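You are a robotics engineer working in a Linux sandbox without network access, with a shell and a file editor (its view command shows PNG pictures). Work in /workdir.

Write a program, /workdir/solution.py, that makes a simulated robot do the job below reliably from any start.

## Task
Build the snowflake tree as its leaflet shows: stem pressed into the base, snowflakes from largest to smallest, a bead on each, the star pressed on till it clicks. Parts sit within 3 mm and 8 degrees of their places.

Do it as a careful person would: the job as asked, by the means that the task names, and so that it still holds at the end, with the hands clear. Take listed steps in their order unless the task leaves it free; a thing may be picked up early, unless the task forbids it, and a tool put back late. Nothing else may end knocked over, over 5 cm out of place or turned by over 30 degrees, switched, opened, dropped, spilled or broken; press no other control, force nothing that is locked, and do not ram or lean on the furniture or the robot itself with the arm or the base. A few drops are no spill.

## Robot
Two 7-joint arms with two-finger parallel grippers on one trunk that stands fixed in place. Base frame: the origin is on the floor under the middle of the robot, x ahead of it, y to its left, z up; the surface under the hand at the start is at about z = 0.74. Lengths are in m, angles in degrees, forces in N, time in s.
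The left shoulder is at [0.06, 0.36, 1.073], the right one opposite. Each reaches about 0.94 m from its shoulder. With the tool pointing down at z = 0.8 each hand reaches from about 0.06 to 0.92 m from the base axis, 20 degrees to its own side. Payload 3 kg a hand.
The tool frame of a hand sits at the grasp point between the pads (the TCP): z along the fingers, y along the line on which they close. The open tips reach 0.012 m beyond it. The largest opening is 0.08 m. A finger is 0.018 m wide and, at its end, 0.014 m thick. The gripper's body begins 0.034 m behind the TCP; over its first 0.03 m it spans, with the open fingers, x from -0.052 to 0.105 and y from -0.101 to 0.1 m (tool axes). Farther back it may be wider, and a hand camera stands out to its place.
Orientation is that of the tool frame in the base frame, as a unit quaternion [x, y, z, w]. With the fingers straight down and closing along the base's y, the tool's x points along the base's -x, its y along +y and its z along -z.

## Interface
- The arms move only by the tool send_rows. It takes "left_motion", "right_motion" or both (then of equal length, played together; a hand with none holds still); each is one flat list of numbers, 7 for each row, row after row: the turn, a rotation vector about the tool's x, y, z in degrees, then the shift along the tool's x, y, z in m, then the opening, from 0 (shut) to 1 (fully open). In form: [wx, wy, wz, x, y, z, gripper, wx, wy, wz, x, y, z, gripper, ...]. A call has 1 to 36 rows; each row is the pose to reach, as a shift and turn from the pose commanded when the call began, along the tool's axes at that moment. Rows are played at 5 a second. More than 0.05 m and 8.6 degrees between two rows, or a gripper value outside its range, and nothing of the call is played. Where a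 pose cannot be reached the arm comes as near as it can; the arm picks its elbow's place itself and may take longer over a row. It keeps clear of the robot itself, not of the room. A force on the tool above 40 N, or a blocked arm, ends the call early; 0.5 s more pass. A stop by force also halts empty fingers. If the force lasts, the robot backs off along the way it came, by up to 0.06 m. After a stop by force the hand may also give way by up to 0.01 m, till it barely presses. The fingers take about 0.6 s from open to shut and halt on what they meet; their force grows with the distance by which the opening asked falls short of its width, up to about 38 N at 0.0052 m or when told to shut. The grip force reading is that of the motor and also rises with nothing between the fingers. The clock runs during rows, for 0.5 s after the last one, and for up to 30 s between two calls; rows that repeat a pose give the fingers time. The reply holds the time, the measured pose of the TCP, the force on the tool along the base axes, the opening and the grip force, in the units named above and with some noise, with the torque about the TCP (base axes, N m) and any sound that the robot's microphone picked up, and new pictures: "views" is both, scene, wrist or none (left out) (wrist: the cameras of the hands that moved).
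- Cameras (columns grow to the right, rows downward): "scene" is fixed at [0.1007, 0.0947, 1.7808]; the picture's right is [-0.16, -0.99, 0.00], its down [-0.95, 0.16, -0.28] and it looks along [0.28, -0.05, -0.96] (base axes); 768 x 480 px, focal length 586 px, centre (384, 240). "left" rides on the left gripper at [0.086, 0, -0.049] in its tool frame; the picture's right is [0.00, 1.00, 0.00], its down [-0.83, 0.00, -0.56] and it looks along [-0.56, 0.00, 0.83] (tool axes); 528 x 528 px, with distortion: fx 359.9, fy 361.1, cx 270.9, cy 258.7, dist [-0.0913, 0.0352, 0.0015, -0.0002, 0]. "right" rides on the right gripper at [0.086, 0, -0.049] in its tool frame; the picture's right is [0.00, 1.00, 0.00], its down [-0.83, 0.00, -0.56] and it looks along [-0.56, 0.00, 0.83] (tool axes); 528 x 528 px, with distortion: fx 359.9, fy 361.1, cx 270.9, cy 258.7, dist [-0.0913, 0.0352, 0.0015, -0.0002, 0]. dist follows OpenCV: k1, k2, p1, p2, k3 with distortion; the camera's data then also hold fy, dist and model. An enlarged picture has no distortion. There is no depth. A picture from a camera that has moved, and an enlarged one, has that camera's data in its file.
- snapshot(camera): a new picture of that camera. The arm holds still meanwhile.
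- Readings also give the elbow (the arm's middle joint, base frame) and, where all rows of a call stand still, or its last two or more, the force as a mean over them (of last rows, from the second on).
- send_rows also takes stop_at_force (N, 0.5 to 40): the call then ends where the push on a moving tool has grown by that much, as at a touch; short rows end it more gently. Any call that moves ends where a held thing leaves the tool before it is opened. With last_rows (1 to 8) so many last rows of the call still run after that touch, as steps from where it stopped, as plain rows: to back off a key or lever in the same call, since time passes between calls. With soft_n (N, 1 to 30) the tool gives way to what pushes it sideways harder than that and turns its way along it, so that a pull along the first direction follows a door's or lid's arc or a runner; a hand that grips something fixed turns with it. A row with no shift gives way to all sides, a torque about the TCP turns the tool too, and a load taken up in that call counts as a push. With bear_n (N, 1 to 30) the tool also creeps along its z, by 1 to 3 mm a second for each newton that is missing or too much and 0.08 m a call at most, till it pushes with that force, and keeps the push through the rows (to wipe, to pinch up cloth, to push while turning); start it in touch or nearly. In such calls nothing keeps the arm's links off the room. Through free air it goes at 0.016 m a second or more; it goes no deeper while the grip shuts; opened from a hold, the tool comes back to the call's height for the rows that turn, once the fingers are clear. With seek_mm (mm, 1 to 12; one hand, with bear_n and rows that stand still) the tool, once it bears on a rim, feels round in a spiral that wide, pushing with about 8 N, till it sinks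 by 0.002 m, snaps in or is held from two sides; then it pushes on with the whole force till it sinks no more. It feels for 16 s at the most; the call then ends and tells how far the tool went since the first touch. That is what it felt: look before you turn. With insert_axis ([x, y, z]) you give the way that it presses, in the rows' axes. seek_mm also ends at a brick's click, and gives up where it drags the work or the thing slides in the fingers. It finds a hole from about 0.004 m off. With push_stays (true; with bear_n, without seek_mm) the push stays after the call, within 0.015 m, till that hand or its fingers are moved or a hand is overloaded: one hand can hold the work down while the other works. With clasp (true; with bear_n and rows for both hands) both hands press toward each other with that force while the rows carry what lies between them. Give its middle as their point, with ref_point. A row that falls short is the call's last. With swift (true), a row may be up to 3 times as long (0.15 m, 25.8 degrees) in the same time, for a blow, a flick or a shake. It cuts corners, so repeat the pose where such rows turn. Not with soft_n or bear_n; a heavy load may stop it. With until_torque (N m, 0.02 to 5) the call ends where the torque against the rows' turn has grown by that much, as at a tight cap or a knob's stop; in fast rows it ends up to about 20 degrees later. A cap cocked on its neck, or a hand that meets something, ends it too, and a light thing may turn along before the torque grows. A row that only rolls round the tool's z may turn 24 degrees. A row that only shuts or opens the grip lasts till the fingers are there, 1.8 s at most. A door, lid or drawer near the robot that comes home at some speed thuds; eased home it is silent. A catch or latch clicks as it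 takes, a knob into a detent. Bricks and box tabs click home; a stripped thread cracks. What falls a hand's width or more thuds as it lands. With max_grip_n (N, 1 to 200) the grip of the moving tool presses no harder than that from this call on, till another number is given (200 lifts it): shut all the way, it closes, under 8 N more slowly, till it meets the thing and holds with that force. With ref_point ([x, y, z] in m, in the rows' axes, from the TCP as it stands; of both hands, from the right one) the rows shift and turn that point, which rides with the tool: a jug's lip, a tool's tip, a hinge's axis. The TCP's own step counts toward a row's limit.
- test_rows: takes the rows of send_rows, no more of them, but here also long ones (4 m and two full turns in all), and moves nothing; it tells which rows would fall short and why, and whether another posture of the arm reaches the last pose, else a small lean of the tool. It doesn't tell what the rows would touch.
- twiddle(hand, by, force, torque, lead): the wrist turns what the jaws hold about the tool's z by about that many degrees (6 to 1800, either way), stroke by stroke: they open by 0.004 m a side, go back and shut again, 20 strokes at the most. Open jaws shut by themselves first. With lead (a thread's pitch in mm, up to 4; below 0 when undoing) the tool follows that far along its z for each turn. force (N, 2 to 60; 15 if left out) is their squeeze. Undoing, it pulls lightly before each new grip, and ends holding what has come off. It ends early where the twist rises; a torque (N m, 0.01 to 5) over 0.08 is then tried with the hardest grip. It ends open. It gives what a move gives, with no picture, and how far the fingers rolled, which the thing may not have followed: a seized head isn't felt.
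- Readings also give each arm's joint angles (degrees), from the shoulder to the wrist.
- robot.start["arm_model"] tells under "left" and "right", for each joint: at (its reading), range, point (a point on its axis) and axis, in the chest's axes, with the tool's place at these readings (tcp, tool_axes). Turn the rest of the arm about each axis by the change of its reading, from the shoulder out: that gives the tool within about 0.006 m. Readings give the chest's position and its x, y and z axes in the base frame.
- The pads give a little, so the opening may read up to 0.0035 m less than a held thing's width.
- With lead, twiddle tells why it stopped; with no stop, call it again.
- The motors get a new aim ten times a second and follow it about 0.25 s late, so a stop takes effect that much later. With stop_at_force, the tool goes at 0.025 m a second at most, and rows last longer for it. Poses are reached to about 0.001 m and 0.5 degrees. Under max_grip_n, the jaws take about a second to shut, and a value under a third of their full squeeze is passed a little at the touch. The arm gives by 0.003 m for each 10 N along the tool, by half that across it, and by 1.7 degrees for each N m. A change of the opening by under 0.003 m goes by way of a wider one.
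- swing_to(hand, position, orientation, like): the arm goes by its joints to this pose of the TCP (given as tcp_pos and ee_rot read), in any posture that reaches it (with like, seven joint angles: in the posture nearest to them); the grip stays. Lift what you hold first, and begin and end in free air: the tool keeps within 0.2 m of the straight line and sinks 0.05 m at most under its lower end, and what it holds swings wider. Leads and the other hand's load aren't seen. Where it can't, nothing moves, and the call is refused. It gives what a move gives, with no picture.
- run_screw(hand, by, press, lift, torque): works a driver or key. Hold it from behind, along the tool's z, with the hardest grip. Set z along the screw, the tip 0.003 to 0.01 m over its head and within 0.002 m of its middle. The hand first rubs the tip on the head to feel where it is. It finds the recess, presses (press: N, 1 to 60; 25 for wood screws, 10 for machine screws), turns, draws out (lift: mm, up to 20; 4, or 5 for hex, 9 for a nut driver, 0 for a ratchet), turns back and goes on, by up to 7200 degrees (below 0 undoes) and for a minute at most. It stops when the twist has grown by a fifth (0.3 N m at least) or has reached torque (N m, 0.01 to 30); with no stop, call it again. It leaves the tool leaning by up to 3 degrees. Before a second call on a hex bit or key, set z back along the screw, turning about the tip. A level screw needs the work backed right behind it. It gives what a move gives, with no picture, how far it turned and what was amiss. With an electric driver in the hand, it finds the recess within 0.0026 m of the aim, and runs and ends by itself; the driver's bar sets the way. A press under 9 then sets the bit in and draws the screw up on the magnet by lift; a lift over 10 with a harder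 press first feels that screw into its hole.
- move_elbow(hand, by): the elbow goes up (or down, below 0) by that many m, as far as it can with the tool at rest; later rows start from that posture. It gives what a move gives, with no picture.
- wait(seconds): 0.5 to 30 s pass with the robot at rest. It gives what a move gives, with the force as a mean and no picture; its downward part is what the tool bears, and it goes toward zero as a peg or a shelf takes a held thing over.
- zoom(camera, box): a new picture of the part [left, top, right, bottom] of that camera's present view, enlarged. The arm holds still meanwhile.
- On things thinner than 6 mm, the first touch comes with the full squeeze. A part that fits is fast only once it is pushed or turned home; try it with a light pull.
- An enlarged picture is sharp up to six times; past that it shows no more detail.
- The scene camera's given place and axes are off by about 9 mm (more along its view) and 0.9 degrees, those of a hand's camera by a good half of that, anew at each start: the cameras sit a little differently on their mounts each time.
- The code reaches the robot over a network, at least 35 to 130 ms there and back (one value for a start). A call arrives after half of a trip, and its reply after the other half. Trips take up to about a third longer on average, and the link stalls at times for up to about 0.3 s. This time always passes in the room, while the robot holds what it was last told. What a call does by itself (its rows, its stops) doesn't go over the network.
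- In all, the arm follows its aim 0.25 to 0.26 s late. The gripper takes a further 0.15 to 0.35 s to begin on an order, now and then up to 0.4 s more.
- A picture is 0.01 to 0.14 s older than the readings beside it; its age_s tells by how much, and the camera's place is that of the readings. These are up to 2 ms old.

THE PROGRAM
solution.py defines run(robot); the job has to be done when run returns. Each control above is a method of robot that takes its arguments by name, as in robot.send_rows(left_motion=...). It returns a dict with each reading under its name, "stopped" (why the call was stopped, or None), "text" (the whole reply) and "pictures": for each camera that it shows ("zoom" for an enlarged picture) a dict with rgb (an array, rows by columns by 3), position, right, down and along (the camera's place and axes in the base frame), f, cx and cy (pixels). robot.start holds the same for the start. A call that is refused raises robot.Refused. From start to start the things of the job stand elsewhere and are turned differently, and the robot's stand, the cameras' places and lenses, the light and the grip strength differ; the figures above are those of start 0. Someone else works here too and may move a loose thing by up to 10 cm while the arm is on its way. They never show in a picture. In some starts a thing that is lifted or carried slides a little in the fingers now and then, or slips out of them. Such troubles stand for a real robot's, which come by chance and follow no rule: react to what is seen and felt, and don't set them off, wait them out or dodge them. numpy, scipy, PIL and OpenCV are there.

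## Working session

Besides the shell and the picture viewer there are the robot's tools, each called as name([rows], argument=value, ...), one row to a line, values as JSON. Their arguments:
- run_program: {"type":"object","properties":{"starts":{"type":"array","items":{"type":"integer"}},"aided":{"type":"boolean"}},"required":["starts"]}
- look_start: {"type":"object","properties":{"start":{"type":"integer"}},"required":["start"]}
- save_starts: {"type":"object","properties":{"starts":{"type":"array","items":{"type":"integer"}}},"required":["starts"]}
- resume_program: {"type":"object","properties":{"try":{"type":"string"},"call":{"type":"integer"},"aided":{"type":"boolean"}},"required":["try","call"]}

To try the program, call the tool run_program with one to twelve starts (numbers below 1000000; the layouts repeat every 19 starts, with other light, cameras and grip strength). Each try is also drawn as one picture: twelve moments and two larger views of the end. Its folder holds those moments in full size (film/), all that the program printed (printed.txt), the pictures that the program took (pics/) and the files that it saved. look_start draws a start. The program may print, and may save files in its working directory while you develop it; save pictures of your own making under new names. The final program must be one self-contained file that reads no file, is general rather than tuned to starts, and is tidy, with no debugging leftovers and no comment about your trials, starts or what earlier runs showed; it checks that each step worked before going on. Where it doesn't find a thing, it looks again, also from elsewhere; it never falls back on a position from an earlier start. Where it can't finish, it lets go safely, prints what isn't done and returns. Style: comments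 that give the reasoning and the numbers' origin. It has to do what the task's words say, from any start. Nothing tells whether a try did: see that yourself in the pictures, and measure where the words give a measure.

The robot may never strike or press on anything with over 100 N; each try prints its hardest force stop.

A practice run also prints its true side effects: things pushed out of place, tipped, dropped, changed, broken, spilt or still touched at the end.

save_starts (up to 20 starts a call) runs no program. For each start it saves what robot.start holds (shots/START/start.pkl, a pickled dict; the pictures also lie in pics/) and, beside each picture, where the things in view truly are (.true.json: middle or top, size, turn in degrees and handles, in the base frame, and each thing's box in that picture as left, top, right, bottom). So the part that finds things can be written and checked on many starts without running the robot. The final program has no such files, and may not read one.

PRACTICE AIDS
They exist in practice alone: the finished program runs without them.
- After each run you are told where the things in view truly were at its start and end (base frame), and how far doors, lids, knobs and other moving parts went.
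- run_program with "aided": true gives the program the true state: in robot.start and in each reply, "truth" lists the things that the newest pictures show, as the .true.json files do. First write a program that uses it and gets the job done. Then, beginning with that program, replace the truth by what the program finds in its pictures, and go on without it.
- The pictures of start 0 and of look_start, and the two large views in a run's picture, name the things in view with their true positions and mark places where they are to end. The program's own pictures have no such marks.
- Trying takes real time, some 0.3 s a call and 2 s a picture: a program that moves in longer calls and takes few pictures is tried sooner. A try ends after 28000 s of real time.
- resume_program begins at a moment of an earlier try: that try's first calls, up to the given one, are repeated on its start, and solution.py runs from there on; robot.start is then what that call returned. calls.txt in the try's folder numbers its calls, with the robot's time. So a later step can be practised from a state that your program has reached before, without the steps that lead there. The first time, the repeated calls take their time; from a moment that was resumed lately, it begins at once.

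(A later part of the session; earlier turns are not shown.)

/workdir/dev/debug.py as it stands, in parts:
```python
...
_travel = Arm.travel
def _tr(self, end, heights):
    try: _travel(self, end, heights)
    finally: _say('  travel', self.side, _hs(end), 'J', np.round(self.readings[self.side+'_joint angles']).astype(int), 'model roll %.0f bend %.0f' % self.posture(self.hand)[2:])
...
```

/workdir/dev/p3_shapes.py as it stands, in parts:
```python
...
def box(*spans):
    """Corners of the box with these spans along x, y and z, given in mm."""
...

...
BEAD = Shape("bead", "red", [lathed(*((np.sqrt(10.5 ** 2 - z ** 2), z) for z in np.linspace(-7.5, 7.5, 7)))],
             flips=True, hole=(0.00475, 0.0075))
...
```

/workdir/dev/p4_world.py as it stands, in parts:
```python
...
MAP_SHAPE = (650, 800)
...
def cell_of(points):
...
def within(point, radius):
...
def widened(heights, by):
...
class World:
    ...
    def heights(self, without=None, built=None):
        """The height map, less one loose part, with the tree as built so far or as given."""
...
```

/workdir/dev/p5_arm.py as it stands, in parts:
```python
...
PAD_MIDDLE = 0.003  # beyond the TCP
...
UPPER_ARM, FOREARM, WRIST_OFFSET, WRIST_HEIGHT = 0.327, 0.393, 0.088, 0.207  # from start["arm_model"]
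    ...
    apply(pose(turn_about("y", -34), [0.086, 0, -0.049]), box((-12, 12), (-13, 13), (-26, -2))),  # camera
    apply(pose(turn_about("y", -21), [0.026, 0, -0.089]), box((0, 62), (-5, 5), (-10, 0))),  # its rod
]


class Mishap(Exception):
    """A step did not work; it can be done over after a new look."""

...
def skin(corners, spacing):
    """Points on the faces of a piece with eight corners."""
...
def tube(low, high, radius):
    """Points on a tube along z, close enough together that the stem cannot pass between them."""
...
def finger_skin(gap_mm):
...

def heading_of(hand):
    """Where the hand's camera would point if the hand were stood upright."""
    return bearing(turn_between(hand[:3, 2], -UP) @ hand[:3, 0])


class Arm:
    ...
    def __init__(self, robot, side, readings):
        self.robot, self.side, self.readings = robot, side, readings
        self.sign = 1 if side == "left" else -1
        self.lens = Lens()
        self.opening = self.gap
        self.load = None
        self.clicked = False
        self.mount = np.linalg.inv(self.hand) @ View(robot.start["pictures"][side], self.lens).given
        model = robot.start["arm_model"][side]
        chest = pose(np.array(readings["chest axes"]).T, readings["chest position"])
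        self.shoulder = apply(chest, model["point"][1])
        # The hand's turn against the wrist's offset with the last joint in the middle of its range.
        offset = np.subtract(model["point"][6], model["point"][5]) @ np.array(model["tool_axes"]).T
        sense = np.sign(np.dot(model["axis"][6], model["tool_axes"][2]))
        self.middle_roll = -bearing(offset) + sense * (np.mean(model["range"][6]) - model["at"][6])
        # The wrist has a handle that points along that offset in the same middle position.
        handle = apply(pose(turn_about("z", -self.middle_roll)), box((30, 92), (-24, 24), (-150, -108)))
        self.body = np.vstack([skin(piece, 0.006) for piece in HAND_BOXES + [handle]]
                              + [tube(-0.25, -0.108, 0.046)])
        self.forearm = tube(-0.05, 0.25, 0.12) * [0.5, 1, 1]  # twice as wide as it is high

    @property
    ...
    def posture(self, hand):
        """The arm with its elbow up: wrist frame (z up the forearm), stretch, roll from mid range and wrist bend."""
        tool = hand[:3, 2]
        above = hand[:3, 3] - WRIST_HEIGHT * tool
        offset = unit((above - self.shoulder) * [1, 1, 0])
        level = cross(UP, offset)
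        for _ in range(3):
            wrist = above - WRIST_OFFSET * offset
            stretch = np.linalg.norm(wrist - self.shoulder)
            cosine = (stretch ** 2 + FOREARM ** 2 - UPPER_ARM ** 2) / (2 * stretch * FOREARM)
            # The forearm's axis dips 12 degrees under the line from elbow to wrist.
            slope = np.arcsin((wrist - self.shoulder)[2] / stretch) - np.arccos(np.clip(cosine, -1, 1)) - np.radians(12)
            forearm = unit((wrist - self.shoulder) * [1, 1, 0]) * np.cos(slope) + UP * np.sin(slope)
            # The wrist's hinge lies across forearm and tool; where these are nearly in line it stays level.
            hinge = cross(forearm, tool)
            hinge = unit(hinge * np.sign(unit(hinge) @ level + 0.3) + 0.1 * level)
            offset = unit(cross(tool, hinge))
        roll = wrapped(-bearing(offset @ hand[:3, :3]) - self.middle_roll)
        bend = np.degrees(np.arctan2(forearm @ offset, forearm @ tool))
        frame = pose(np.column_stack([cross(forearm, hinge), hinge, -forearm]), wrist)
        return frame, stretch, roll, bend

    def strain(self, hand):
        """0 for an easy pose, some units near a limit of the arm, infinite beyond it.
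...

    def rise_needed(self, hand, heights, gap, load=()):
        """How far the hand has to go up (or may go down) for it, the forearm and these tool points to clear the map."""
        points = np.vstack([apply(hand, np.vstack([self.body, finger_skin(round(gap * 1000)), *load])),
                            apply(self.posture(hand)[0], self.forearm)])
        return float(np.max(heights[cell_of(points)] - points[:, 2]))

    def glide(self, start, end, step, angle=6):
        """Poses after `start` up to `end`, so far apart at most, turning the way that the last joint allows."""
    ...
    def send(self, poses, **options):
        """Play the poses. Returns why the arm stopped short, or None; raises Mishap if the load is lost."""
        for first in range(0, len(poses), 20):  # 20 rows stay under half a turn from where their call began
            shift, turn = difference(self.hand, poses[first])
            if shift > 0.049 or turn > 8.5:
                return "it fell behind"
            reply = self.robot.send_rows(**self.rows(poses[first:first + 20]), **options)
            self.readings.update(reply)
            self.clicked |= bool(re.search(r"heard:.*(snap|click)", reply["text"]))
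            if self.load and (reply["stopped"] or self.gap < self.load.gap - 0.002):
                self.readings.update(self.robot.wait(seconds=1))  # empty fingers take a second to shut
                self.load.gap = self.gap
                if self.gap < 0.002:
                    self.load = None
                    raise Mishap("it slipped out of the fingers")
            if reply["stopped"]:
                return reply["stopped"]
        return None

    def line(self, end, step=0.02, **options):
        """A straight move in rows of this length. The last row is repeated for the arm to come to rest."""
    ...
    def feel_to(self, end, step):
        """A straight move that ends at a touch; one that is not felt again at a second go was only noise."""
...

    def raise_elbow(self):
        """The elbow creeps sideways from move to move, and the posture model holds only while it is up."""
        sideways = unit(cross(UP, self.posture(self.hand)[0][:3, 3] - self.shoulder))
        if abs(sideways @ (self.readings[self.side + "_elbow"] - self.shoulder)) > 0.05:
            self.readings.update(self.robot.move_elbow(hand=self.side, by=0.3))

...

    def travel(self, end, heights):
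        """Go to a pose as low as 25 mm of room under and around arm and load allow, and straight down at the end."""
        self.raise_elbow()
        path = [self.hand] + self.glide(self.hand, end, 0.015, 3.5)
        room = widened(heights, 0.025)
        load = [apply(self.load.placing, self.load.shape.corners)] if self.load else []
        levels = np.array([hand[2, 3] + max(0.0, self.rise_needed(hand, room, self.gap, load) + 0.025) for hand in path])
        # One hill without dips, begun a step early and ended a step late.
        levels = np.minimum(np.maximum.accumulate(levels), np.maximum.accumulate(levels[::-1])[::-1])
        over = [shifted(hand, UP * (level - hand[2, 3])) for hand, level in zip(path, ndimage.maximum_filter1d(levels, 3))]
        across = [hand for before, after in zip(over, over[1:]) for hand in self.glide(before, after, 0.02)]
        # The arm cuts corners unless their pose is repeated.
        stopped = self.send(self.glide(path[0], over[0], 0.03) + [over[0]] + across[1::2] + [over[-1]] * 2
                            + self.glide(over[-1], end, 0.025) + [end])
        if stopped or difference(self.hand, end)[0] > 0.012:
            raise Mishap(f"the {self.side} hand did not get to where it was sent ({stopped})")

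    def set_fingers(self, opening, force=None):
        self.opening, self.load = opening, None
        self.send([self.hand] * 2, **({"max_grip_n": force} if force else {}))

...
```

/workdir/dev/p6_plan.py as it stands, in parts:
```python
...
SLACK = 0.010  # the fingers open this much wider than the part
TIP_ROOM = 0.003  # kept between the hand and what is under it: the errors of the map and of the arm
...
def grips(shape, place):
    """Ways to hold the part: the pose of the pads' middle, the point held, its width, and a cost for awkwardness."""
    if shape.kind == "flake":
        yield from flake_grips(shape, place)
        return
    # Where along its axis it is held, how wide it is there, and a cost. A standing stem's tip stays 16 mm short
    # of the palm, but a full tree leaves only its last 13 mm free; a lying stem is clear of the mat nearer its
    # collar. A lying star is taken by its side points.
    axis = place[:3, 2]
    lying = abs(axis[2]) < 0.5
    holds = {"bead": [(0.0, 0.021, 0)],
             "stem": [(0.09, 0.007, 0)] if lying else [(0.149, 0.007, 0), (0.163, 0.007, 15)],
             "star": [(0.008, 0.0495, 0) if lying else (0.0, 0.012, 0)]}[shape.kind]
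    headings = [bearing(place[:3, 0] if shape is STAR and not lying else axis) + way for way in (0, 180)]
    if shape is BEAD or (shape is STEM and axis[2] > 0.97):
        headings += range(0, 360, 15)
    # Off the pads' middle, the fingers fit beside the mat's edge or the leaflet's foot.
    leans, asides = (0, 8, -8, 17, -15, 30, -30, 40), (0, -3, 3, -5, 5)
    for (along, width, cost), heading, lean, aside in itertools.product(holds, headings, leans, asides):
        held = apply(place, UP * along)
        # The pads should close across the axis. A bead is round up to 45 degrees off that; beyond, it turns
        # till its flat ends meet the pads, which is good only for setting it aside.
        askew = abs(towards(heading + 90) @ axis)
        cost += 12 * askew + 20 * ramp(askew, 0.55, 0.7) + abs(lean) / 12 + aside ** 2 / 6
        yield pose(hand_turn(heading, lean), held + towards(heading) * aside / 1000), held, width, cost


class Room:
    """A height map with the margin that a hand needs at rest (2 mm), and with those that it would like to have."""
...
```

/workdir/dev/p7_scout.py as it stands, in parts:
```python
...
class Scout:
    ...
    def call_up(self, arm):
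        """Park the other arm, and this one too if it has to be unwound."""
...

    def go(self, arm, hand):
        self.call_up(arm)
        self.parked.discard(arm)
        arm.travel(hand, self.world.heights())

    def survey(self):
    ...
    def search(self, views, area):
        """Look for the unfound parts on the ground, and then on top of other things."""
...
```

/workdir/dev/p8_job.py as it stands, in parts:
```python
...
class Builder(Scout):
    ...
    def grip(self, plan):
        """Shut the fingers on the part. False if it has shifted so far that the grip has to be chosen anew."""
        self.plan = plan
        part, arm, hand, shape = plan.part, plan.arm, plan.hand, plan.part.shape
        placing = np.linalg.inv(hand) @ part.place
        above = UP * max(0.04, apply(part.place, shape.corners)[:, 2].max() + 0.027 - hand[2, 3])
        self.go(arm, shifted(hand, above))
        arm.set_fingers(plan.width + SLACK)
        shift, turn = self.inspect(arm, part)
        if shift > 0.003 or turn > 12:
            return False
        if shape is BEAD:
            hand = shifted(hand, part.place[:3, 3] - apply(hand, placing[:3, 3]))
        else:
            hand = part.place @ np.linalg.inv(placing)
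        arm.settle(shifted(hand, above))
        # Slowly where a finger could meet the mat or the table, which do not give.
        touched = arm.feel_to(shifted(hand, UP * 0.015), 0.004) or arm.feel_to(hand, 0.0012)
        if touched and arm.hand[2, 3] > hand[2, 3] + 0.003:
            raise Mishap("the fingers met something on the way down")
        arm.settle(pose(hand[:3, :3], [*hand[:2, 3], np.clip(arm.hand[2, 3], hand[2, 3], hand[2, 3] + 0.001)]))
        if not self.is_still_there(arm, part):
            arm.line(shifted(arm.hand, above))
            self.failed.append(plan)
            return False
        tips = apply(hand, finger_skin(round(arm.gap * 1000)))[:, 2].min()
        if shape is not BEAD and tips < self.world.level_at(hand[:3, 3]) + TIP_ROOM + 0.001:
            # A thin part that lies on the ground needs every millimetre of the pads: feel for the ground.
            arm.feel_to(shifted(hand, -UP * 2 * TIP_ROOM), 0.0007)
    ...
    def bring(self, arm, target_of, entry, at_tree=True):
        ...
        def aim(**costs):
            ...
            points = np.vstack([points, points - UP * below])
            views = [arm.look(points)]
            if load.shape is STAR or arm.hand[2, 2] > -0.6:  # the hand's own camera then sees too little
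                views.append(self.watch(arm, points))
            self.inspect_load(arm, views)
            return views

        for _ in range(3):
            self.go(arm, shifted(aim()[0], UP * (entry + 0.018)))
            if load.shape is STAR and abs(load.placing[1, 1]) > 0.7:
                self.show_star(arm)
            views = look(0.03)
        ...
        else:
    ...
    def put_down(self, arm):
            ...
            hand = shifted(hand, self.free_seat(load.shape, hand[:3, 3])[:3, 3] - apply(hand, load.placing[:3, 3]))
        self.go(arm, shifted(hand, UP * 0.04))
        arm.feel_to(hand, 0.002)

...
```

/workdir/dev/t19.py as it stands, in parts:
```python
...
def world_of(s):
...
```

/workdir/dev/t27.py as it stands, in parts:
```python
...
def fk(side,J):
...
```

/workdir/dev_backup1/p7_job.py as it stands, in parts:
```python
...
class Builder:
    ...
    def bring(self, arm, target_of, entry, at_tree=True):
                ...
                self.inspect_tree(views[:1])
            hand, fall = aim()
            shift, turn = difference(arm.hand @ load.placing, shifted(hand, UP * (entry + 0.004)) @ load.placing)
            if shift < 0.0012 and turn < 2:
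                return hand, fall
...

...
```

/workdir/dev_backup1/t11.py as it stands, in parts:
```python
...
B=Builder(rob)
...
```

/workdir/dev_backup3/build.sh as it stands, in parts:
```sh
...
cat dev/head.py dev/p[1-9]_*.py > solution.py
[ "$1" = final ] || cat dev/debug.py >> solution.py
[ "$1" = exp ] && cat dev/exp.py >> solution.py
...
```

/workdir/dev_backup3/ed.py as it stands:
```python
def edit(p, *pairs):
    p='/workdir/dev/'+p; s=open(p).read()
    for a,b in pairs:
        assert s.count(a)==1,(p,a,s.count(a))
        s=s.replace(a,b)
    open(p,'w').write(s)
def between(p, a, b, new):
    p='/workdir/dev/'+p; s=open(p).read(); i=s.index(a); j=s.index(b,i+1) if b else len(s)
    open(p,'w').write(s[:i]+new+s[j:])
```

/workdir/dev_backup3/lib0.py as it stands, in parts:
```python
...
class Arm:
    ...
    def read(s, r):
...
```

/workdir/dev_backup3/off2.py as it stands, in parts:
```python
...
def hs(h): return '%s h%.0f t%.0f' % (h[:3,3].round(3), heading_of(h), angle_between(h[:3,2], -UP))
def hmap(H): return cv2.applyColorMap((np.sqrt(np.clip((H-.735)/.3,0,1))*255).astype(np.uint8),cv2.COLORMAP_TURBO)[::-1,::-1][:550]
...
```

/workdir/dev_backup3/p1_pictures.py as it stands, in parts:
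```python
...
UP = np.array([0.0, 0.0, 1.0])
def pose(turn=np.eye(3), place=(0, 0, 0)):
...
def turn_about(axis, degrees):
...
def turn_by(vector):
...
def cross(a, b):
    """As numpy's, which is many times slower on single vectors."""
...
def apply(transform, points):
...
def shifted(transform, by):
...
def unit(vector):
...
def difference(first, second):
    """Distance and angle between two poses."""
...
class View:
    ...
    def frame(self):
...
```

```bash
cd /workdir; cat dev/p1_pictures.py dev/p2_calib.py
```

```text
# ------------------------------------------------------------------ poses and pictures
# A pose is a 4x4 matrix in the base frame.

UP = np.array([0.0, 0.0, 1.0])


def pose(turn=np.eye(3), place=(0, 0, 0)):
    result = np.eye(4)
    result[:3, :3], result[:3, 3] = turn, place
    return result


def turn_about(axis, degrees):
    return turn_by(np.eye(3)["xyz".index(axis)] * np.radians(degrees))


def turn_by(vector):
    return cv2.Rodrigues(np.asarray(vector, float))[0]


def cross(a, b):
    """As numpy's, which is many times slower on single vectors."""
    return np.array([a[1] * b[2] - a[2] * b[1], a[2] * b[0] - a[0] * b[2], a[0] * b[1] - a[1] * b[0]])


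def turn_between(start, end):
    """The least turn that takes the unit vector `start` to `end`."""
    normal = cross(start, end)
    size = np.linalg.norm(normal)
    return turn_by(normal / max(size, 1e-9) * np.arctan2(size, start @ end))


def apply(transform, points):
    return np.asarray(points, float) @ transform[:3, :3].T + transform[:3, 3]


def shifted(transform, by):
    return pose(transform[:3, :3], transform[:3, 3] + by)


def unit(vector):
    return vector / np.maximum(np.linalg.norm(vector, axis=-1, keepdims=True), 1e-12)


def angle_between(first, second):
    return np.degrees(np.arccos(np.clip(first @ second, -1, 1)))


def bearing(vector):
    return np.degrees(np.arctan2(vector[1], vector[0]))


def towards(degrees):
    return turn_about("z", degrees)[:, 0]


def wrapped(degrees, period=360):
    return (degrees + period / 2) % period - period / 2


def apart(first, second):
    """Distance of two points as seen from above."""
    return float(np.hypot(first[0] - second[0], first[1] - second[1]))


def difference(first, second):
    """Distance and angle between two poses."""
    cosine = (np.trace(first[:3, :3].T @ second[:3, :3]) - 1) / 2
    return np.linalg.norm(first[:3, 3] - second[:3, 3]), np.degrees(np.arccos(np.clip(cosine, -1, 1)))


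def hand_turn(heading, lean=0.0):
    """Fingers down and the camera toward `heading`; `lean` swings the fingers toward the camera's side."""
    return turn_about("z", heading) @ turn_about("y", -lean) @ turn_about("x", 180)


def sample(image, pixels, how=cv2.INTER_LINEAR):
    """The image's values at an array of (column, row) places."""
    flat = np.asarray(pixels, np.float32).reshape(-1, 2)
    grid = np.resize(flat, (len(flat) // 1024 + 1, 1024, 2))  # remap takes no side longer than 32767
    values = cv2.remap(image, grid, None, how, borderMode=cv2.BORDER_REPLICATE)
    return values.reshape(-1, *image.shape[2:])[:len(flat)].reshape(np.shape(pixels)[:-1] + image.shape[2:])


def ramp(values, zero, one):
    return np.clip((values - zero) / (one - zero), 0, 1).astype(np.float32)


def disc(radius):
    return cv2.getStructuringElement(cv2.MORPH_ELLIPSE, (2 * radius + 1, 2 * radius + 1))


def largest_patch(mask):
    labels, count = ndimage.label(mask)
    return labels == 1 + np.argmax(np.bincount(labels.ravel())[1:]) if count else mask


class Lens:
    """What is learnt about one camera during the run: its true seat on its mount, and its colour cast."""

    def __init__(self):
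        self.seat = np.eye(4)
        self.doubt = 0.007  # how far off a thing near the camera may seem
        self.cast = np.zeros(2)


class View:
    """A picture without distortion, in colour ratios that shade and exposure leave alone.

    warm = ln(R/G) and yellow = ln(G/B) are 0 on white. The mat reads MAT_COLOUR, the table about
    (0.14, 0.24) and the stem (0.22, 0.38); beads are over 0.5 in warm, green is under -0.15 and gold
    is over 0.5 in yellow.
    """

    def __init__(self, picture, lens):
        self.lens = lens
        axes = Rotation.from_matrix(np.column_stack([picture["right"], picture["down"], picture["along"]]))
        self.given = pose(axes.as_matrix(), picture["position"])
        self.focal = np.array([picture["f"], picture.get("fy", picture["f"])], float)
        self.centre = np.array([picture["cx"], picture["cy"]], float) - 0.5
        rgb = np.asarray(picture["rgb"], np.float32)
        if "dist" in picture:
            matrix = np.array([[self.focal[0], 0, self.centre[0]], [0, self.focal[1], self.centre[1]], [0, 0, 1]])
            rgb = cv2.undistort(rgb, matrix, np.asarray(picture["dist"], float))
        self.size = np.array(rgb.shape[1::-1])
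        self.light = np.log(rgb.mean(axis=2) + 4)
        self.logs = np.log(cv2.GaussianBlur(rgb, (0, 0), 0.7) + 4)  # the 4 keeps the grain of dark pixels down
        self.hidden = np.zeros(self.light.shape, np.uint8)  # where a hand is in the way
        self.scores = {}

    @property
    def ratios(self):
        return self.logs[..., :2] - self.logs[..., 1:]

    @property
    def frame(self):
        return self.given @ self.lens.seat

    @property
    def eye(self):
        return self.frame[:3, 3]

    def project(self, points):
        frame = self.frame
        local = (points - frame[:3, 3]) @ frame[:3, :3]
        return local[..., :2] / np.maximum(local[..., 2:], 0.005) * self.focal + self.centre

    def rays(self, pixels):
        flat = (np.asarray(pixels, float) - self.centre) / self.focal
        return np.concatenate([flat, np.ones(flat.shape[:-1] + (1,))], axis=-1) @ self.frame[:3, :3].T

    def at_height(self, pixels, height):
        """Where the rays through these pixels meet the level plane at that height."""
        rays = self.rays(pixels)
        return self.eye + rays * ((height - self.eye[2]) / np.minimum(rays[..., 2:], -1e-3))

    def pixels_per_metre(self, point):
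        return self.focal[0] / max((np.asarray(point) - self.eye) @ self.frame[:3, 2], 0.005)

    def shows(self, pixels, border=2):
        """Which of these pixels lie in the picture and not behind a hand."""
        inside = np.all((pixels >= border) & (pixels <= self.size - 1 - border), axis=-1)
        return inside & (sample(self.hidden, pixels, cv2.INTER_NEAREST) == 0)

    def learn_cast(self):
        """Take the camera's colour cast from the mat: the commonest colour that is near enough to the mat's."""
        off = cv2.GaussianBlur(self.ratios, (0, 0), 2)[self.hidden == 0] - MAT_COLOUR
        off = off[(abs(off).max(axis=1) < 0.15) & (self.light[self.hidden == 0] < np.median(self.light))]
        counts, warm, yellow = np.histogram2d(*off.T, bins=60, range=[(-0.15, 0.15)] * 2)
        row, column = np.unravel_index(np.argmax(ndimage.gaussian_filter(counts, 1)), counts.shape)
        self.lens.cast = np.array([warm[row:row + 2].mean(), yellow[column:column + 2].mean()])
        self.scores.clear()

    def score(self, colour):
        """How well each pixel matches that colour, from 0 to 1; 0.5 lies about midway to what surrounds it."""
        if colour not in self.scores:
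            ratios = cv2.GaussianBlur(self.ratios, (0, 0), 1.5) if colour in ("mat", "table") else self.ratios
            warm, yellow = np.moveaxis(ratios - self.lens.cast, -1, 0)
            self.scores[colour] = COLOURS[colour](warm, yellow)
        return self.scores[colour]


COLOURS = {
    "mat": lambda warm, yellow: ramp(np.hypot(warm - MAT_COLOUR[0], yellow - MAT_COLOUR[1]), 0.09, 0.02),
    "table": lambda warm, yellow: ramp(np.hypot(warm - 0.14, yellow - 0.25), 0.10, 0.04),
    "white": lambda warm, yellow: ramp(np.hypot(warm, yellow), 0.20, 0.04),
    "tinted": lambda warm, yellow: ramp(np.hypot(warm, yellow), 0.04, 0.30),
    "green": lambda warm, yellow: ramp(warm, 0.10, -0.14),
    "red": lambda warm, yellow: ramp(warm - yellow, 0.10, 0.45),
    "wood": lambda warm, yellow: ramp(yellow, 0.23, 0.36),
    "gold": lambda warm, yellow: ramp(yellow - warm, 0.10, 0.32),
}


# ------------------------------------------------------------------ camera calibration
# A hand camera sits about 5 mm and half a degree off its given place, more along its view, and the holes
# allow under 3 mm. The mat's inch grid serves as the calibration target.

def improve(misses, values, weights, expected, doubt):
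    """One Gauss-Newton step on the weighted misses, with a normal prior (expected, doubt) on the values."""
    now = misses(values)
    slopes = np.column_stack([(misses(values + nudge) - now) / 1e-5 for nudge in np.eye(len(values)) * 1e-5])
    stiffness = slopes.T @ (slopes * weights[:, None]) + np.diag(doubt ** -2.0)
    return values - np.linalg.solve(stiffness, slopes.T @ (weights * now) + (values - expected) / doubt ** 2)


def grid_marks(view, most=900):
    """Pixels on the mat's thin bright grid lines, and the direction of the line at each."""
    def slope(rows, columns):
        return ndimage.gaussian_filter(view.light, 1.1, order=(rows, columns))

    xx, xy, yy = slope(0, 2), slope(1, 1), slope(2, 0)
    spread = np.hypot((xx - yy) / 2, xy)
    sharp, blunt = (xx + yy) / 2 - spread, (xx + yy) / 2 + spread
    line = np.arctan2(xy, (xx - yy) / 2) / 2
    across = np.stack([-np.sin(line), np.cos(line)], axis=-1)
    offset = -(slope(0, 1) * across[..., 0] + slope(1, 0) * across[..., 1]) / np.minimum(sharp, -1e-6)
    on_mat = cv2.erode(largest_patch(view.score("mat") > 0.5).astype(np.uint8), disc(5)) > 0
    rows, columns = np.nonzero(on_mat & (abs(offset) < 0.6) & (sharp < -0.004) & (abs(blunt) < -0.4 * sharp))
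    # Of the stronger half, which is clear of the grain, take marks evenly from the whole picture.
    strong = np.nonzero(sharp[rows, columns] <= np.median(sharp[rows, columns]))[0] if len(rows) else rows
    chosen = strong[::len(strong) // most + 1]
    rows, columns = rows[chosen], columns[chosen]
    across = across[rows, columns]
    pixels = np.column_stack([columns, rows]) + across * offset[rows, columns, None]
    return pixels, across[:, ::-1] * [1, -1]


def calibrate(views, lens):
    """Set the seat of the views' camera. Returns the mat's height and turn, and the share of marks that fit.

    The values are the seat's turn and shift, and the mat's height, turn and grid phase. Views are added
    one by one, so that each starts within half a square of where the earlier ones put the lines.
    """
    batch = []

    def places(values):
        """For each view and family of lines, how far across the grid its marks lie."""
        lens.seat = pose(turn_by(values[:3]), values[3:6])
        return [((view.at_height(pixels, values[6]) - middle) @ turn_by(UP * values[7]))[:, axis] - values[8 + axis]
                for view, pixels, axis in batch]

    def wave(place):
        return np.exp(2j * np.pi * place / GRID_PITCH).mean()

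    def phase(place):
        return np.angle(wave(place)) / (2 * np.pi) * GRID_PITCH

    expected = np.array([0, 0, 0, 0, 0, 0, TABLE_GUESS + MAT_THICKNESS, 0, 0, 0])
    doubt = np.array([0.006, 0.006, 0.006, 0.004, 0.004, 0.012, 0.005, 10, 10, 10])
    values = expected.copy()
    lens.seat = np.eye(4)
    for view in views:
        pixels, along = grid_marks(view)
        points = view.at_height(pixels, values[6])
        steps = view.at_height(pixels + along, values[6]) - points
        directions = np.arctan2(steps[:, 1], steps[:, 0])
        turn = values[7] if batch else np.angle(np.exp(4j * directions).sum()) / 4
        families = [pixels[abs(np.cos(directions - turn)) < 0.23], pixels[abs(np.sin(directions - turn)) < 0.23]]
        if min(map(len, families)) < 50:
            continue
        batch += [(view, families[0], 0), (view, families[1], 1)]
        if len(batch) == 2:
            # The seat's error along the view scales the grid by up to a tenth: search it, with the mat's turn.
            middle = points.mean(axis=0)
            trials = [expected + [0, 0, 0, 0, 0, back, 0, turn + more, 0, 0]
                      for back in np.arange(-0.04, 0.041, 0.004) for more in np.arange(-0.03, 0.031, 0.01)]
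            values = max(trials, key=lambda trial: sum(abs(wave(place)) for place in places(trial)))
            values[8:] = [phase(place) for place in places(values)]
        for reach in (0.004, 0.003, 0.002, 0.001, 0.0007, 0.0007):
            now = places(values)
            strays = np.concatenate([wrapped(place - phase(place), GRID_PITCH) for place in now])
            lines = np.concatenate([np.round((place - phase(place)) / GRID_PITCH) * GRID_PITCH for place in now])
            weights = 0.002 ** -2 / (1 + (strays / reach) ** 2) ** 2
            values = improve(lambda trial: np.concatenate(places(trial)) - lines, values, weights, expected, doubt)
    if len(batch) < 8:
        return expected[6], 0.0, 0.0
    share = min(np.mean(abs(wrapped(place, GRID_PITCH)) < 0.0008) for place in places(values))
    return values[6], np.degrees(values[7]), share
```

```bash
cd /workdir; cp -r dev dev_backup4; python - <<'EOF'
exec(open('dev/ed.py').read())
edit('p5_arm.py',
('''    apply(pose(turn_about("y", -21), [0.026, 0, -0.089]), box((0, 62), (-5, 5), (-10, 0))),  # its rod
]
''','''    apply(pose(turn_about("y", -21), [0.026, 0, -0.089]), box((0, 62), (-5, 5), (-10, 0))),  # its rod
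]
# In the wrist's frame. The forearm stands out along the hinge, and hangs lower than the stem's tip when the
# fingers are at the table.
FOREARM_BOX = box((-58, 58), (-65, 140), (-58, 250))
'''),
('''def heading_of(hand):''','''def wrist_frame(hand, forearm, hinge):
    """The wrist's frame for these directions: y along its hinge, toward the arm's left, and z up the forearm."""
    tool = hand[:3, 2]
    place = hand[:3, 3] - WRIST_HEIGHT * tool - WRIST_OFFSET * unit(cross(tool, hinge))
    return pose(np.column_stack([cross(forearm, hinge), hinge, -forearm]), place)


def heading_of(hand):'''),
('''        self.clicked = False
''','''        self.clicked = self.leant = False
'''),
('''        model = robot.start["arm_model"][side]
        chest = pose(np.array(readings["chest axes"]).T, readings["chest position"])
        self.shoulder = apply(chest, model["point"][1])
''','''        model = self.model = robot.start["arm_model"][side]
        self.chest = pose(np.array(readings["chest axes"]).T, readings["chest position"])
        self.shoulder = apply(self.chest, model["point"][1])
'''),
('''        self.forearm = tube(-0.05, 0.25, 0.12) * [0.5, 1, 1]  # twice as wide as it is high
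''','''        self.forearm = skin(FOREARM_BOX, 0.007)
'''),
('''        """The arm with its elbow up: wrist frame (z up the forearm), stretch, roll from mid range and wrist bend."""''',
'''        """The arm with its elbow up: the wrist's frame, the stretch, the roll from mid range and the wrist's bend."""'''),
('''        frame = pose(np.column_stack([cross(forearm, hinge), hinge, -forearm]), wrist)
        return frame, stretch, roll, bend
''','''        return wrist_frame(hand, forearm, hinge), stretch, roll, bend
'''),
('''    def rise_needed(self, hand, heights, gap, load=()):
        """How far the hand has to go up (or may go down) for it, the forearm and these tool points to clear the map."""
        points = np.vstack([apply(hand, np.vstack([self.body, finger_skin(round(gap * 1000)), *load])),
                            apply(self.posture(hand)[0], self.forearm)])
        return float(np.max(heights[cell_of(points)] - points[:, 2]))
''','''    def rise_needed(self, hand, heights, gap, load=(), swings=(-8, 8)):
        """How far the hand has to go up (or may go down) for it, the forearm and these tool points to clear the map.

        swings: how far round the tool's axis the wrist may be from where it is with the elbow right up.
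        """
        wrist = np.linalg.inv(hand) @ self.posture(hand)[0]
        forearms = [apply(hand @ pose(turn_about("z", swing)) @ wrist, self.forearm) for swing in swings]
        points = np.vstack([apply(hand, np.vstack([self.body, finger_skin(round(gap * 1000)), *load])), *forearms])
        return float(np.max(heights[cell_of(points)] - points[:, 2]))

    def forearm_clears(self, hand, heights):
        """Whether the forearm, turned as the joints now read, clears the map once the hand is lowered to that pose."""
        turn, axes = self.chest[:3, :3], np.array(self.model["axis"])
        changes = np.subtract(self.readings[self.side + "_joint angles"], self.model["at"])
        for axis, change in zip(axes[:5], changes):
            turn = turn @ turn_by(axis * np.radians(change))
        points = apply(wrist_frame(hand, turn @ axes[4], turn @ axes[5]), self.forearm)
        return np.all(widened(heights, 0.004)[cell_of(points)] < points[:, 2])
'''),
('''            self.clicked |= bool(re.search(r"heard:.*(snap|click)", reply["text"]))
''','''            self.clicked |= bool(re.search(r"heard:.*(snap|click)", reply["text"]))
            self.leant = "leant on" in reply["text"]
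'''),
('''    def raise_elbow(self):
        """The elbow creeps sideways from move to move, and the posture model holds only while it is up."""
        sideways = unit(cross(UP, self.posture(self.hand)[0][:3, 3] - self.shoulder))
        if abs(sideways @ (self.readings[self.side + "_elbow"] - self.shoulder)) > 0.05:
''','''    def raise_elbow(self, unless_within):
        """The elbow creeps sideways from move to move, and the posture model holds only while it is up."""
        sideways = unit(cross(UP, self.posture(self.hand)[0][:3, 3] - self.shoulder))
        if abs(sideways @ (self.readings[self.side + "_elbow"] - self.shoulder)) > unless_within:
'''))
between('p5_arm.py','    def travel(self, end, heights):','    def set_fingers','''    def travel(self, end, heights, then_down=0.0):
        """Go to a pose as low as 25 mm of room under and around arm and load allow, and straight down at the end.

        then_down: how much lower the hand is to go afterwards.
        """
        self.raise_elbow(0.05)
        path = [self.hand] + self.glide(self.hand, end, 0.015, 3.5)
        room = widened(heights, 0.025)
        load = [apply(self.load.placing, self.load.shape.corners)] if self.load else []
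        # On the way, the creeping elbow swings the wrist round by up to 45 degrees.
        levels = [hand[2, 3] + max(0.0, self.rise_needed(hand, room, self.gap, load, (-45, 0, 45)) + 0.025)
                  for hand in path]
        # One hill without dips, begun a step early and ended a step late.
        levels = np.minimum(np.maximum.accumulate(levels), np.maximum.accumulate(levels[::-1])[::-1])
        levels = ndimage.maximum_filter1d(levels, 3)
        over = [shifted(hand, UP * (level - hand[2, 3])) for hand, level in zip(path, levels)]
        across = [hand for before, after in zip(over, over[1:]) for hand in self.glide(before, after, 0.02)]
        # The arm cuts corners unless their pose is repeated.
        stopped = self.send(self.glide(path[0], over[0], 0.03) + [over[0]] + across[1::2] + [over[-1]] * 2)
        lowest = shifted(end, -UP * then_down)
        if not stopped and not self.forearm_clears(lowest, heights):
            self.raise_elbow(0.0)
            stopped = None if self.forearm_clears(lowest, heights) else "its forearm has no room"
        if not stopped and over[-1][2, 3] > end[2, 3]:
            stopped = self.line(end, 0.025)
        if stopped or difference(self.hand, end)[0] > 0.012:
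            raise Mishap(f"the {self.side} hand did not get to where it was sent ({stopped})")

''')
edit('p7_scout.py',('''    def go(self, arm, hand):
        self.call_up(arm)
        self.parked.discard(arm)
        arm.travel(hand, self.world.heights())
''','''    def go(self, arm, hand, above=0.0):
        """Go to that height above a pose, with the forearm so placed that the hand can go on down to it."""
        self.call_up(arm)
        self.parked.discard(arm)
        arm.travel(shifted(hand, UP * above), self.world.heights(), above)
'''))
edit('p8_job.py',
('''        self.go(arm, shifted(hand, above))
''','''        self.go(arm, hand, above[2])
'''),
('''        touched = arm.feel_to(shifted(hand, UP * 0.015), 0.004) or arm.feel_to(hand, 0.0012)
        if touched and arm.hand[2, 3] > hand[2, 3] + 0.003:
            raise Mishap("the fingers met something on the way down")
''','''        touched = arm.feel_to(shifted(hand, UP * 0.015), 0.004) or arm.leant or arm.feel_to(hand, 0.0012)
        if arm.leant or touched and arm.hand[2, 3] > hand[2, 3] + 0.003:
            raise Mishap("the hand met something on the way down")
'''),
('''            self.go(arm, shifted(aim()[0], UP * (entry + 0.018)))
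''','''            hand, fall = aim()
            self.go(arm, shifted(hand, UP * fall), entry + 0.018 - fall)
'''),
('''        self.go(arm, shifted(hand, UP * 0.04))
''','''        self.go(arm, hand, 0.04)
'''))
edit('debug.py',('''def _tr(self, end, heights):
    try: _travel(self, end, heights)''','''def _tr(self, end, heights, then_down=0.0):
    try: _travel(self, end, heights, then_down)'''))
EOF
cat > dev/t29.py <<'EOF'
__name__='x'; exec(open('/workdir/dev/t27.py').read())
for side,J,tip,down in (('right',[-129,-40,144,112,37,39,-123],(.59,-.08,.944),.04),('right',[2,26,11,128,-12,26,-8],(.55,-.28,.938),.04),('right',[23,51,-1,81,-10,47,-91],(.64,-.03,.944),.04),('right',[32,53,4,82,-70,23,-89],(.591,.021,.944),0),('left',[17,50,17,87,-63,63,-52],(.591,.021,.944),.04)):
    arm=B.arms[side=='right']; out,hand=fk(side,J); arm.readings[side+'_joint angles']=J
    H=np.full(MAP_SHAPE,.70,np.float32); H[within(np.array(tip),.0035)]=tip[2]
    res=[]
    for d in np.arange(-.03,.045,.005):
        res.append('%d%s'%(d*1e3,'ok' if arm.forearm_clears(shifted(hand,-UP*d),H) else 'X'))
    print(side,*res,'| plan rise',round(arm.rise_needed(shifted(hand,-UP*down),widened(H,.002),.03),3))
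EOF
python dev/t29.py; time python dev/t11.py 0 3 8 13 17; (time python dev/t19.py 0 1 2 3 4 5 6 7 8 > /tmp/a.txt) 2>&1 | grep real & python dev/t19.py 9 10 12 13 14 15 16 18 > /tmp/b.txt; wait; cat /tmp/a.txt /tmp/b.txt
```

```text
right -30ok -24ok -19ok -14ok -9ok -4ok 0ok 5ok 10ok 15X 20X 25X 30X 35X 40X | plan rise 0.006
right -30ok -24ok -19ok -14ok -9ok -4ok 0ok 5ok 10ok 15ok 20ok 25ok 30X 35X 40X | plan rise 0.012
right -30ok -24ok -19ok -14ok -9ok -4ok 0X 5X 10X 15X 20X 25X 30X 35X 40X | plan rise 0.046
right -30ok -24X -19X -14X -9X -4X 0X 5X 10X 15X 20X 25X 30X 35X 40X | plan rise 0.023
left -30X -24X -19X -14X -9X -4X 0X 5X 10X 15X 20X 25X 30X 35X 40X | plan rise 0.059
0 [0. 0.] r1/0 l8/66 r6/47 l6/28 r4/9 l2/0 r3/12 l3/0 r2/0
3 [0.25 0.  ] r4/0 l9/66 r8/47 l5/28 r4/9 l3/0 r10/12 l5/0 r4/0
8 [ 0.1 -0.1] r1/0 l8/66 r6/47 l4/28 r3/9 l3/0 r5/12 l2/0 r2/0
13 [ 0.1  -0.15] r1/0 l9/66 r6/47 l5/28 r3/9 l2/0 r4/12 l3/0 r2/0
17 [0.1 0. ] r1/0 l8/66 r6/47 l5/28 r3/9 l2/0 r3/12 l2/0 r2/0
real	2m17.976s
1 loc [201.  -4.  -3.] tilt 16/178 NONE | aside r [ 0.85  -0.134  0.756] h178 t15 c5.8 rise 5.0
2 loc [134.   9.   8.] tilt 0/84 l [ 0.733 -0.022  0.768] h-135 t17 c14.3 rise 6.7 | aside r [ 0.734 -0.021  0.766] h-90 t0 c2.1 rise 4.5
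4 loc [122.  23.   8.] tilt 0/180 l [0.725 0.044 0.768] h15 t15 c16.7 rise 6.5 | aside l [0.722 0.043 0.766] h180 t0 c0.9 rise 4.5
5 loc [158.  13.   7.] tilt 0/-14 l [0.659 0.032 0.768] h-150 t17 c14.7 rise 6.7 | aside r [0.658 0.032 0.766] h166 t0 c1.4 rise 4.5
5 loc [58. 82.  8.] tilt 0/-153 l [0.559 0.102 0.769] h-153 t30 c13.9 rise 7.8 | aside l [0.558 0.101 0.766] h60 t0 c1.8 rise 4.5
6 loc [189. 185.  -1.] tilt 24/164 l [0.838 0.155 0.756] h164 t15 c10.6 rise 3.2 | aside l [0.838 0.155 0.756] h164 t15 c8.4 rise 3.2
6 loc [  -2. -114.    8.] tilt 0/-135 NONE | aside l [ 0.647 -0.14   0.769] h105 t30 c24.1 rise 7.8
7 loc [-176. -186.   -2.] tilt 53/-177 r [ 0.471 -0.216  0.755] h-177 t0 c12.8 rise 1.8 | aside l [ 0.472 -0.216  0.758] h-0 t40 c12.3 rise 5.9
8 loc [-37. -33.   7.] tilt 0/-12 l [ 0.511 -0.113  0.769] h180 t30 c15.8 rise 7.8 | aside r [ 0.513 -0.113  0.766] h-165 t0 c2.1 rise 4.5
8 loc [   9. -108.    8.] tilt 0/176 NONE | aside l [ 0.563 -0.184  0.767] h-135 t8 c18.1 rise 5.7
9 loc [159.  79.   9.] tilt 11/-8 l [ 0.809 -0.     0.768] h172 t15 c12.3 rise 5.5 | aside l [ 0.809 -0.     0.768] h172 t15 c8.4 rise 5.5
9 loc [112. -77.   8.] tilt 0/152 r [ 0.764 -0.158  0.769] h-60 t30 c12.1 rise 7.8 | aside r [ 0.763 -0.156  0.767] h-90 t8 c3.0 rise 5.7
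9 loc [ -23. -189.    8.] tilt 0/-30 r [ 0.627 -0.27   0.769] h-135 t30 c15.6 rise 7.8 | aside r [ 0.627 -0.27   0.769] h-135 t30 c16.5 rise 7.8
9 loc [174. -59.  -0.] tilt 63/-177 NONE | aside NONE
13 loc [ 36. -94.   8.] tilt 0/-155 NONE | aside l [ 0.586 -0.223  0.767] h105 t8 c7.8 rise 5.7
14 loc [42. 75.  8.] tilt 0/-2 l [0.541 0.047 0.769] h90 t30 c13.2 rise 7.8 | aside l [0.541 0.045 0.766] h90 t0 c1.4 rise 4.5
15 loc [-2. 74.  7.] tilt 0/95 l [0.449 0.095 0.77 ] h-105 t30 c14.3 rise 7.8 | aside r [0.448 0.094 0.767] h-85 t0 c2.4 rise 4.5
16 loc [129.  24.   8.] tilt 0/1 NONE | aside r [ 0.778 -0.056  0.768] h-150 t8 c3.6 rise 5.7
16 loc [  38. -125.    8.] tilt 0/-148 NONE | aside r [ 0.688 -0.204  0.769] h32 t30 c17.3 rise 7.8
16 loc [-35.  39.   7.] tilt 0/173 r [ 0.613 -0.041  0.769] h180 t30 c12.9 rise 7.8 | aside r [ 0.614 -0.041  0.767] h-7 t0 c0.9 rise 4.5
real	0m16.002s
user	0m15.654s
sys	0m0.612s
```

```bash
cd /workdir; grep -n "choose\|set_aside\|MISHAP" runs/020_start9/log.txt | head -20; cat > dev/t30.py <<'EOF'
exec(open('/workdir/dev/t19.py').read())
B,W=world_of(9)
p=[p for p in W.loose if p.shape is BEAD and abs(apply(np.linalg.inv(W.mat),p.place[:3,3])[0]-.174)<.003][0]
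print(p.place)
H=W.heights(p); room=Room(H)
res=[]
for (pads,held,width,cost),arm in itertools.product(grips(BEAD,p.place),B.arms):
    hand=pads@pose(place=-UP*PAD_MIDDLE)
    if arm.strain(hand)==np.inf: continue
    r0=max(0,arm.rise_needed(hand,room.tight,width+SLACK,swings=())+TIP_ROOM)
    h=shifted(hand,UP*r0); across,_,along=(held-h[:3,3])@h[:3,:3]
    if abs(across)>.006 or along>.0115: continue
    res.append((cost+arm.strain(hand),arm.side,hs(h),r0,arm.rise_needed(h,room.tight,width+SLACK,swings=(0,)),arm.rise_needed(h,room.tight,width+SLACK),h,arm))
for r in sorted(res,key=lambda r:r[0])[:20]: print(r[:6])
h,arm=sorted(res,key=lambda r:r[0])[0][6:]
im=hmap(H).copy()
P=apply(arm.posture(h)[0],arm.forearm); P=P[P[:,2]<.945]; c=cell_of(P); im[649-c[0],799-c[1]]=(255,255,255)
cv2.imwrite('pics/t30.png',cv2.resize(im[180:480,250:650],None,fx=2.5,fy=2.5,interpolation=0))
EOF
python dev/t30.py
```

```text
[[ 0.4434 -0.0668 -0.8938  0.8253]
 [ 0.0667  0.9969 -0.0413 -0.1384]
 [ 0.8938 -0.0413  0.4465  0.7513]
 [ 0.      0.      0.      1.    ]]
(np.float64(2.6166352430979414), 'right', '[ 0.824 -0.138  0.763] h3 t17', 0.008723430723110655, 0.031859005674212626, 0.03896007285435554)
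(np.float64(2.8087812710699227), 'right', '[ 0.824 -0.138  0.76 ] h-0 t17', 0.005934208518218462, 0.02934147197033643, 0.040164240214004665)
(np.float64(2.8178739198939797), 'right', '[ 0.825 -0.138  0.76 ] h180 t15', 0.005634639849218079, 0.02182726540617652, 0.03288437773002251)
(np.float64(3.3790046572685246), 'right', '[ 0.824 -0.138  0.762] h3 t30', 0.0077802933376692725, 0.0991429525725186, 0.10030956130997715)
(np.float64(3.6400305081304705), 'right', '[ 0.825 -0.138  0.762] h180 t8', 0.007452193779712066, -0.0030000000000000027, 0.001840064529791463)
(np.float64(3.7465815791385157), 'right', '[ 0.824 -0.138  0.759] h-0 t30', 0.005254385909964629, 0.09467970146550408, 0.09547036768804651)
(np.float64(3.9937115907669076), 'right', '[ 0.828 -0.138  0.756] h-177 t15', 0.002086466510552329, 0.026776731396182196, 0.03322667647724198)
(np.float64(4.347565929094951), 'right', '[ 0.827 -0.138  0.762] h3 t17', 0.007640311579323542, 0.02933059938460858, 0.03583855007427317)
(np.float64(4.529003227640867), 'right', '[ 0.828 -0.138  0.756] h180 t15', 0.002086466510552329, 0.025894281772510963, 0.032332926436050236)
(np.float64(4.5394339610037), 'right', '[ 0.827 -0.138  0.762] h-0 t17', 0.007912347178078424, 0.02805755937903276, 0.034547685463166666)
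(np.float64(4.836728016535442), 'right', '[ 0.828 -0.138  0.755] h-177 t8', 0.0012287331953427768, 0.004016979711767399, 0.009090692808349066)
(np.float64(4.839521884918213), 'right', '[ 0.827 -0.138  0.758] h3 t30', 0.0038605787037397895, 0.0981620205433984, 0.0993750043539986)
(np.float64(5.2099552401797755), 'right', '[ 0.827 -0.138  0.758] h-0 t30', 0.0038605787037397895, 0.0914065098757244, 0.09482684180563183)
(np.float64(5.353286867230812), 'right', '[ 0.828 -0.138  0.755] h180 t8', 0.0012287331953427768, 0.0037102265999355843, 0.008792853337874051)
(np.float64(6.803221623102825), 'right', '[ 0.83  -0.138  0.756] h-177 t15', 0.002086466510552329, 0.027231914127042733, 0.03364074942223705)
(np.float64(7.336498622983376), 'right', '[ 0.83  -0.138  0.756] h180 t15', 0.002086466510552329, 0.022386214656244907, 0.02825742486308369)
(np.float64(7.647483905156455), 'right', '[ 0.83  -0.138  0.755] h-177 t8', 0.0012287331953427768, 0.0008026959404433542, 0.005839103162864068)
(np.float64(8.16218070674904), 'right', '[ 0.83  -0.138  0.755] h180 t8', 0.0012287331953427768, 0.0005006570345075234, 0.0055511630828286584)grep: runs/020_start9/log.txt: No such file or directory
```

View /workdir/pics/t30.png

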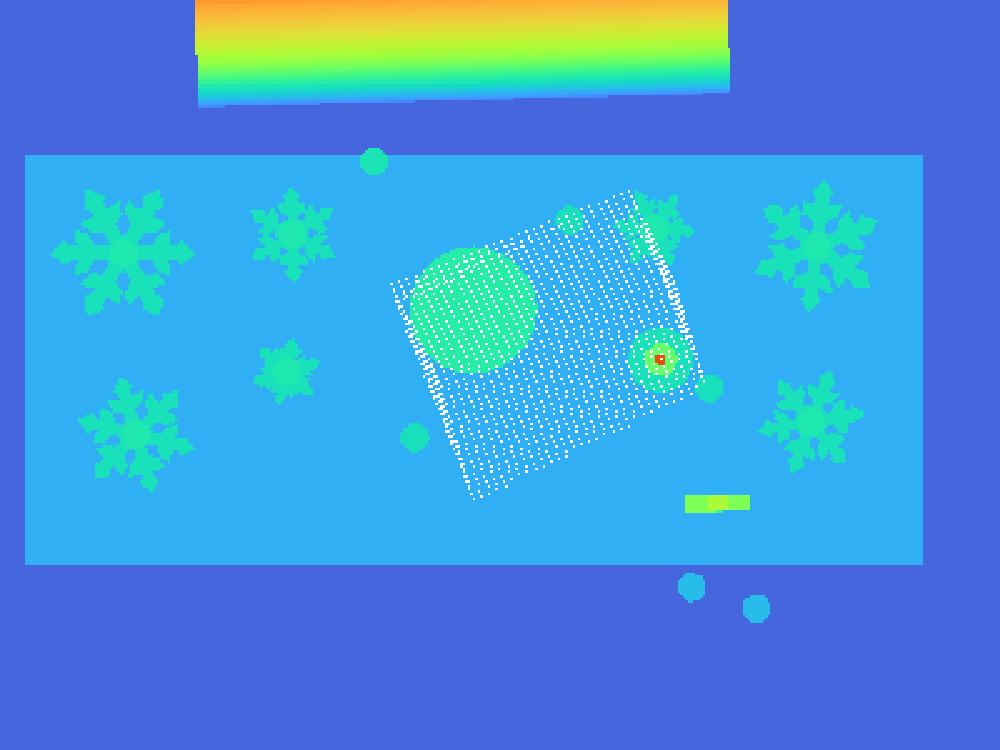

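```bash
cd /workdir; python - <<'EOF'
exec(open('dev/ed.py').read())
edit('p5_arm.py',
('''# In the wrist's frame. The forearm stands out along the hinge, and hangs lower than the stem's tip when the
# fingers are at the table.
FOREARM_BOX = box((-58, 58), (-65, 140), (-58, 250))
''',''),
('''        self.forearm = skin(FOREARM_BOX, 0.007)
''','''        # The forearm ends in a drum round the hinge that stands out 13 cm to one side. With the fingers at the
        # table, that hangs lower than the stem's tip.
        drum = np.vstack([tube(-0.06, 0.14, radius) for radius in (0.058, 0.03)]) @ turn_about("x", -90).T
        self.forearm = np.vstack([drum, tube(0.0, 0.26, 0.058), skin(box((-45, 45), (30, 132), (0, 200)), 0.007)])
'''),
('swings=(-8, 8)','swings=(-6, 6)'))
edit('p6_plan.py',('(0, 8, -8, 17, -15, 30, -30, 40)','(0, 8, -8, 12, -12, 17, -17, 30, -30, 40)'))
EOF
python dev/t29.py; python dev/t30.py | head; python dev/t19.py 9
```

```text
right -30ok -24ok -19ok -14ok -9ok -4ok 0ok 5ok 10ok 15ok 20X 25X 30X 35X 40X | plan rise -0.008
right -30ok -24ok -19ok -14ok -9ok -4ok 0ok 5ok 10ok 15ok 20ok 25ok 30X 35X 40X | plan rise 0.009
right -30ok -24ok -19ok -14ok -9ok -4ok 0ok 5X 10X 15X 20X 25X 30X 35X 40X | plan rise 0.035
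right -30ok -24ok -19X -14X -9X -4X 0X 5X 10X 15X 20X 25X 30X 35X 40X | plan rise 0.022
left -30X -24X -19X -14X -9X -4X 0X 5X 10X 15X 20X 25X 30X 35X 40X | plan rise 0.057
[[ 0.4434 -0.0668 -0.8938  0.8253]
 [ 0.0667  0.9969 -0.0413 -0.1384]
 [ 0.8938 -0.0413  0.4465  0.7513]
 [ 0.      0.      0.      1.    ]]
(np.float64(2.083116630713146), 'right', '[ 0.824 -0.138  0.763] h-177 t17', 0.008723430723110655, 0.029505783863733703, 0.03756091615207979)
(np.float64(2.6166352430979414), 'right', '[ 0.824 -0.138  0.763] h3 t17', 0.008723430723110655, 0.029505783863733592, 0.03756091615207979)
(np.float64(2.6268639017042315), 'right', '[ 0.824 -0.138  0.76 ] h180 t17', 0.005934208518218462, 0.031070585730425204, 0.032452545450818215)
(np.float64(2.8087812710699227), 'right', '[ 0.824 -0.138  0.76 ] h-0 t17', 0.005934208518218462, 0.031070585730425204, 0.032452545450818104)
(np.float64(3.1425144323604104), 'right', '[ 0.825 -0.138  0.759] h180 t12', 0.005179529104266442, -0.0030000000000000027, 0.00511981892505331)
(np.float64(3.3790046572685246), 'right', '[ 0.824 -0.138  0.762] h3 t30', 0.0077802933376692725, 0.08234664548058246, 0.0828979780994521)
9 loc [159.  79.   9.] tilt 11/-8 l [ 0.809 -0.     0.768] h172 t17 c12.8 rise 5.7 | aside l [ 0.809 -0.     0.768] h172 t17 c8.4 rise 5.7
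9 loc [ -23. -189.    8.] tilt 0/-30 r [ 0.626 -0.271  0.768] h-135 t17 c15.5 rise 6.7 | aside r [ 0.626 -0.271  0.768] h-135 t17 c16.1 rise 6.7
9 loc [174. -59.  -0.] tilt 63/-177 NONE | aside r [ 0.828 -0.138  0.755] h180 t8 c19.8 rise 1.2
```

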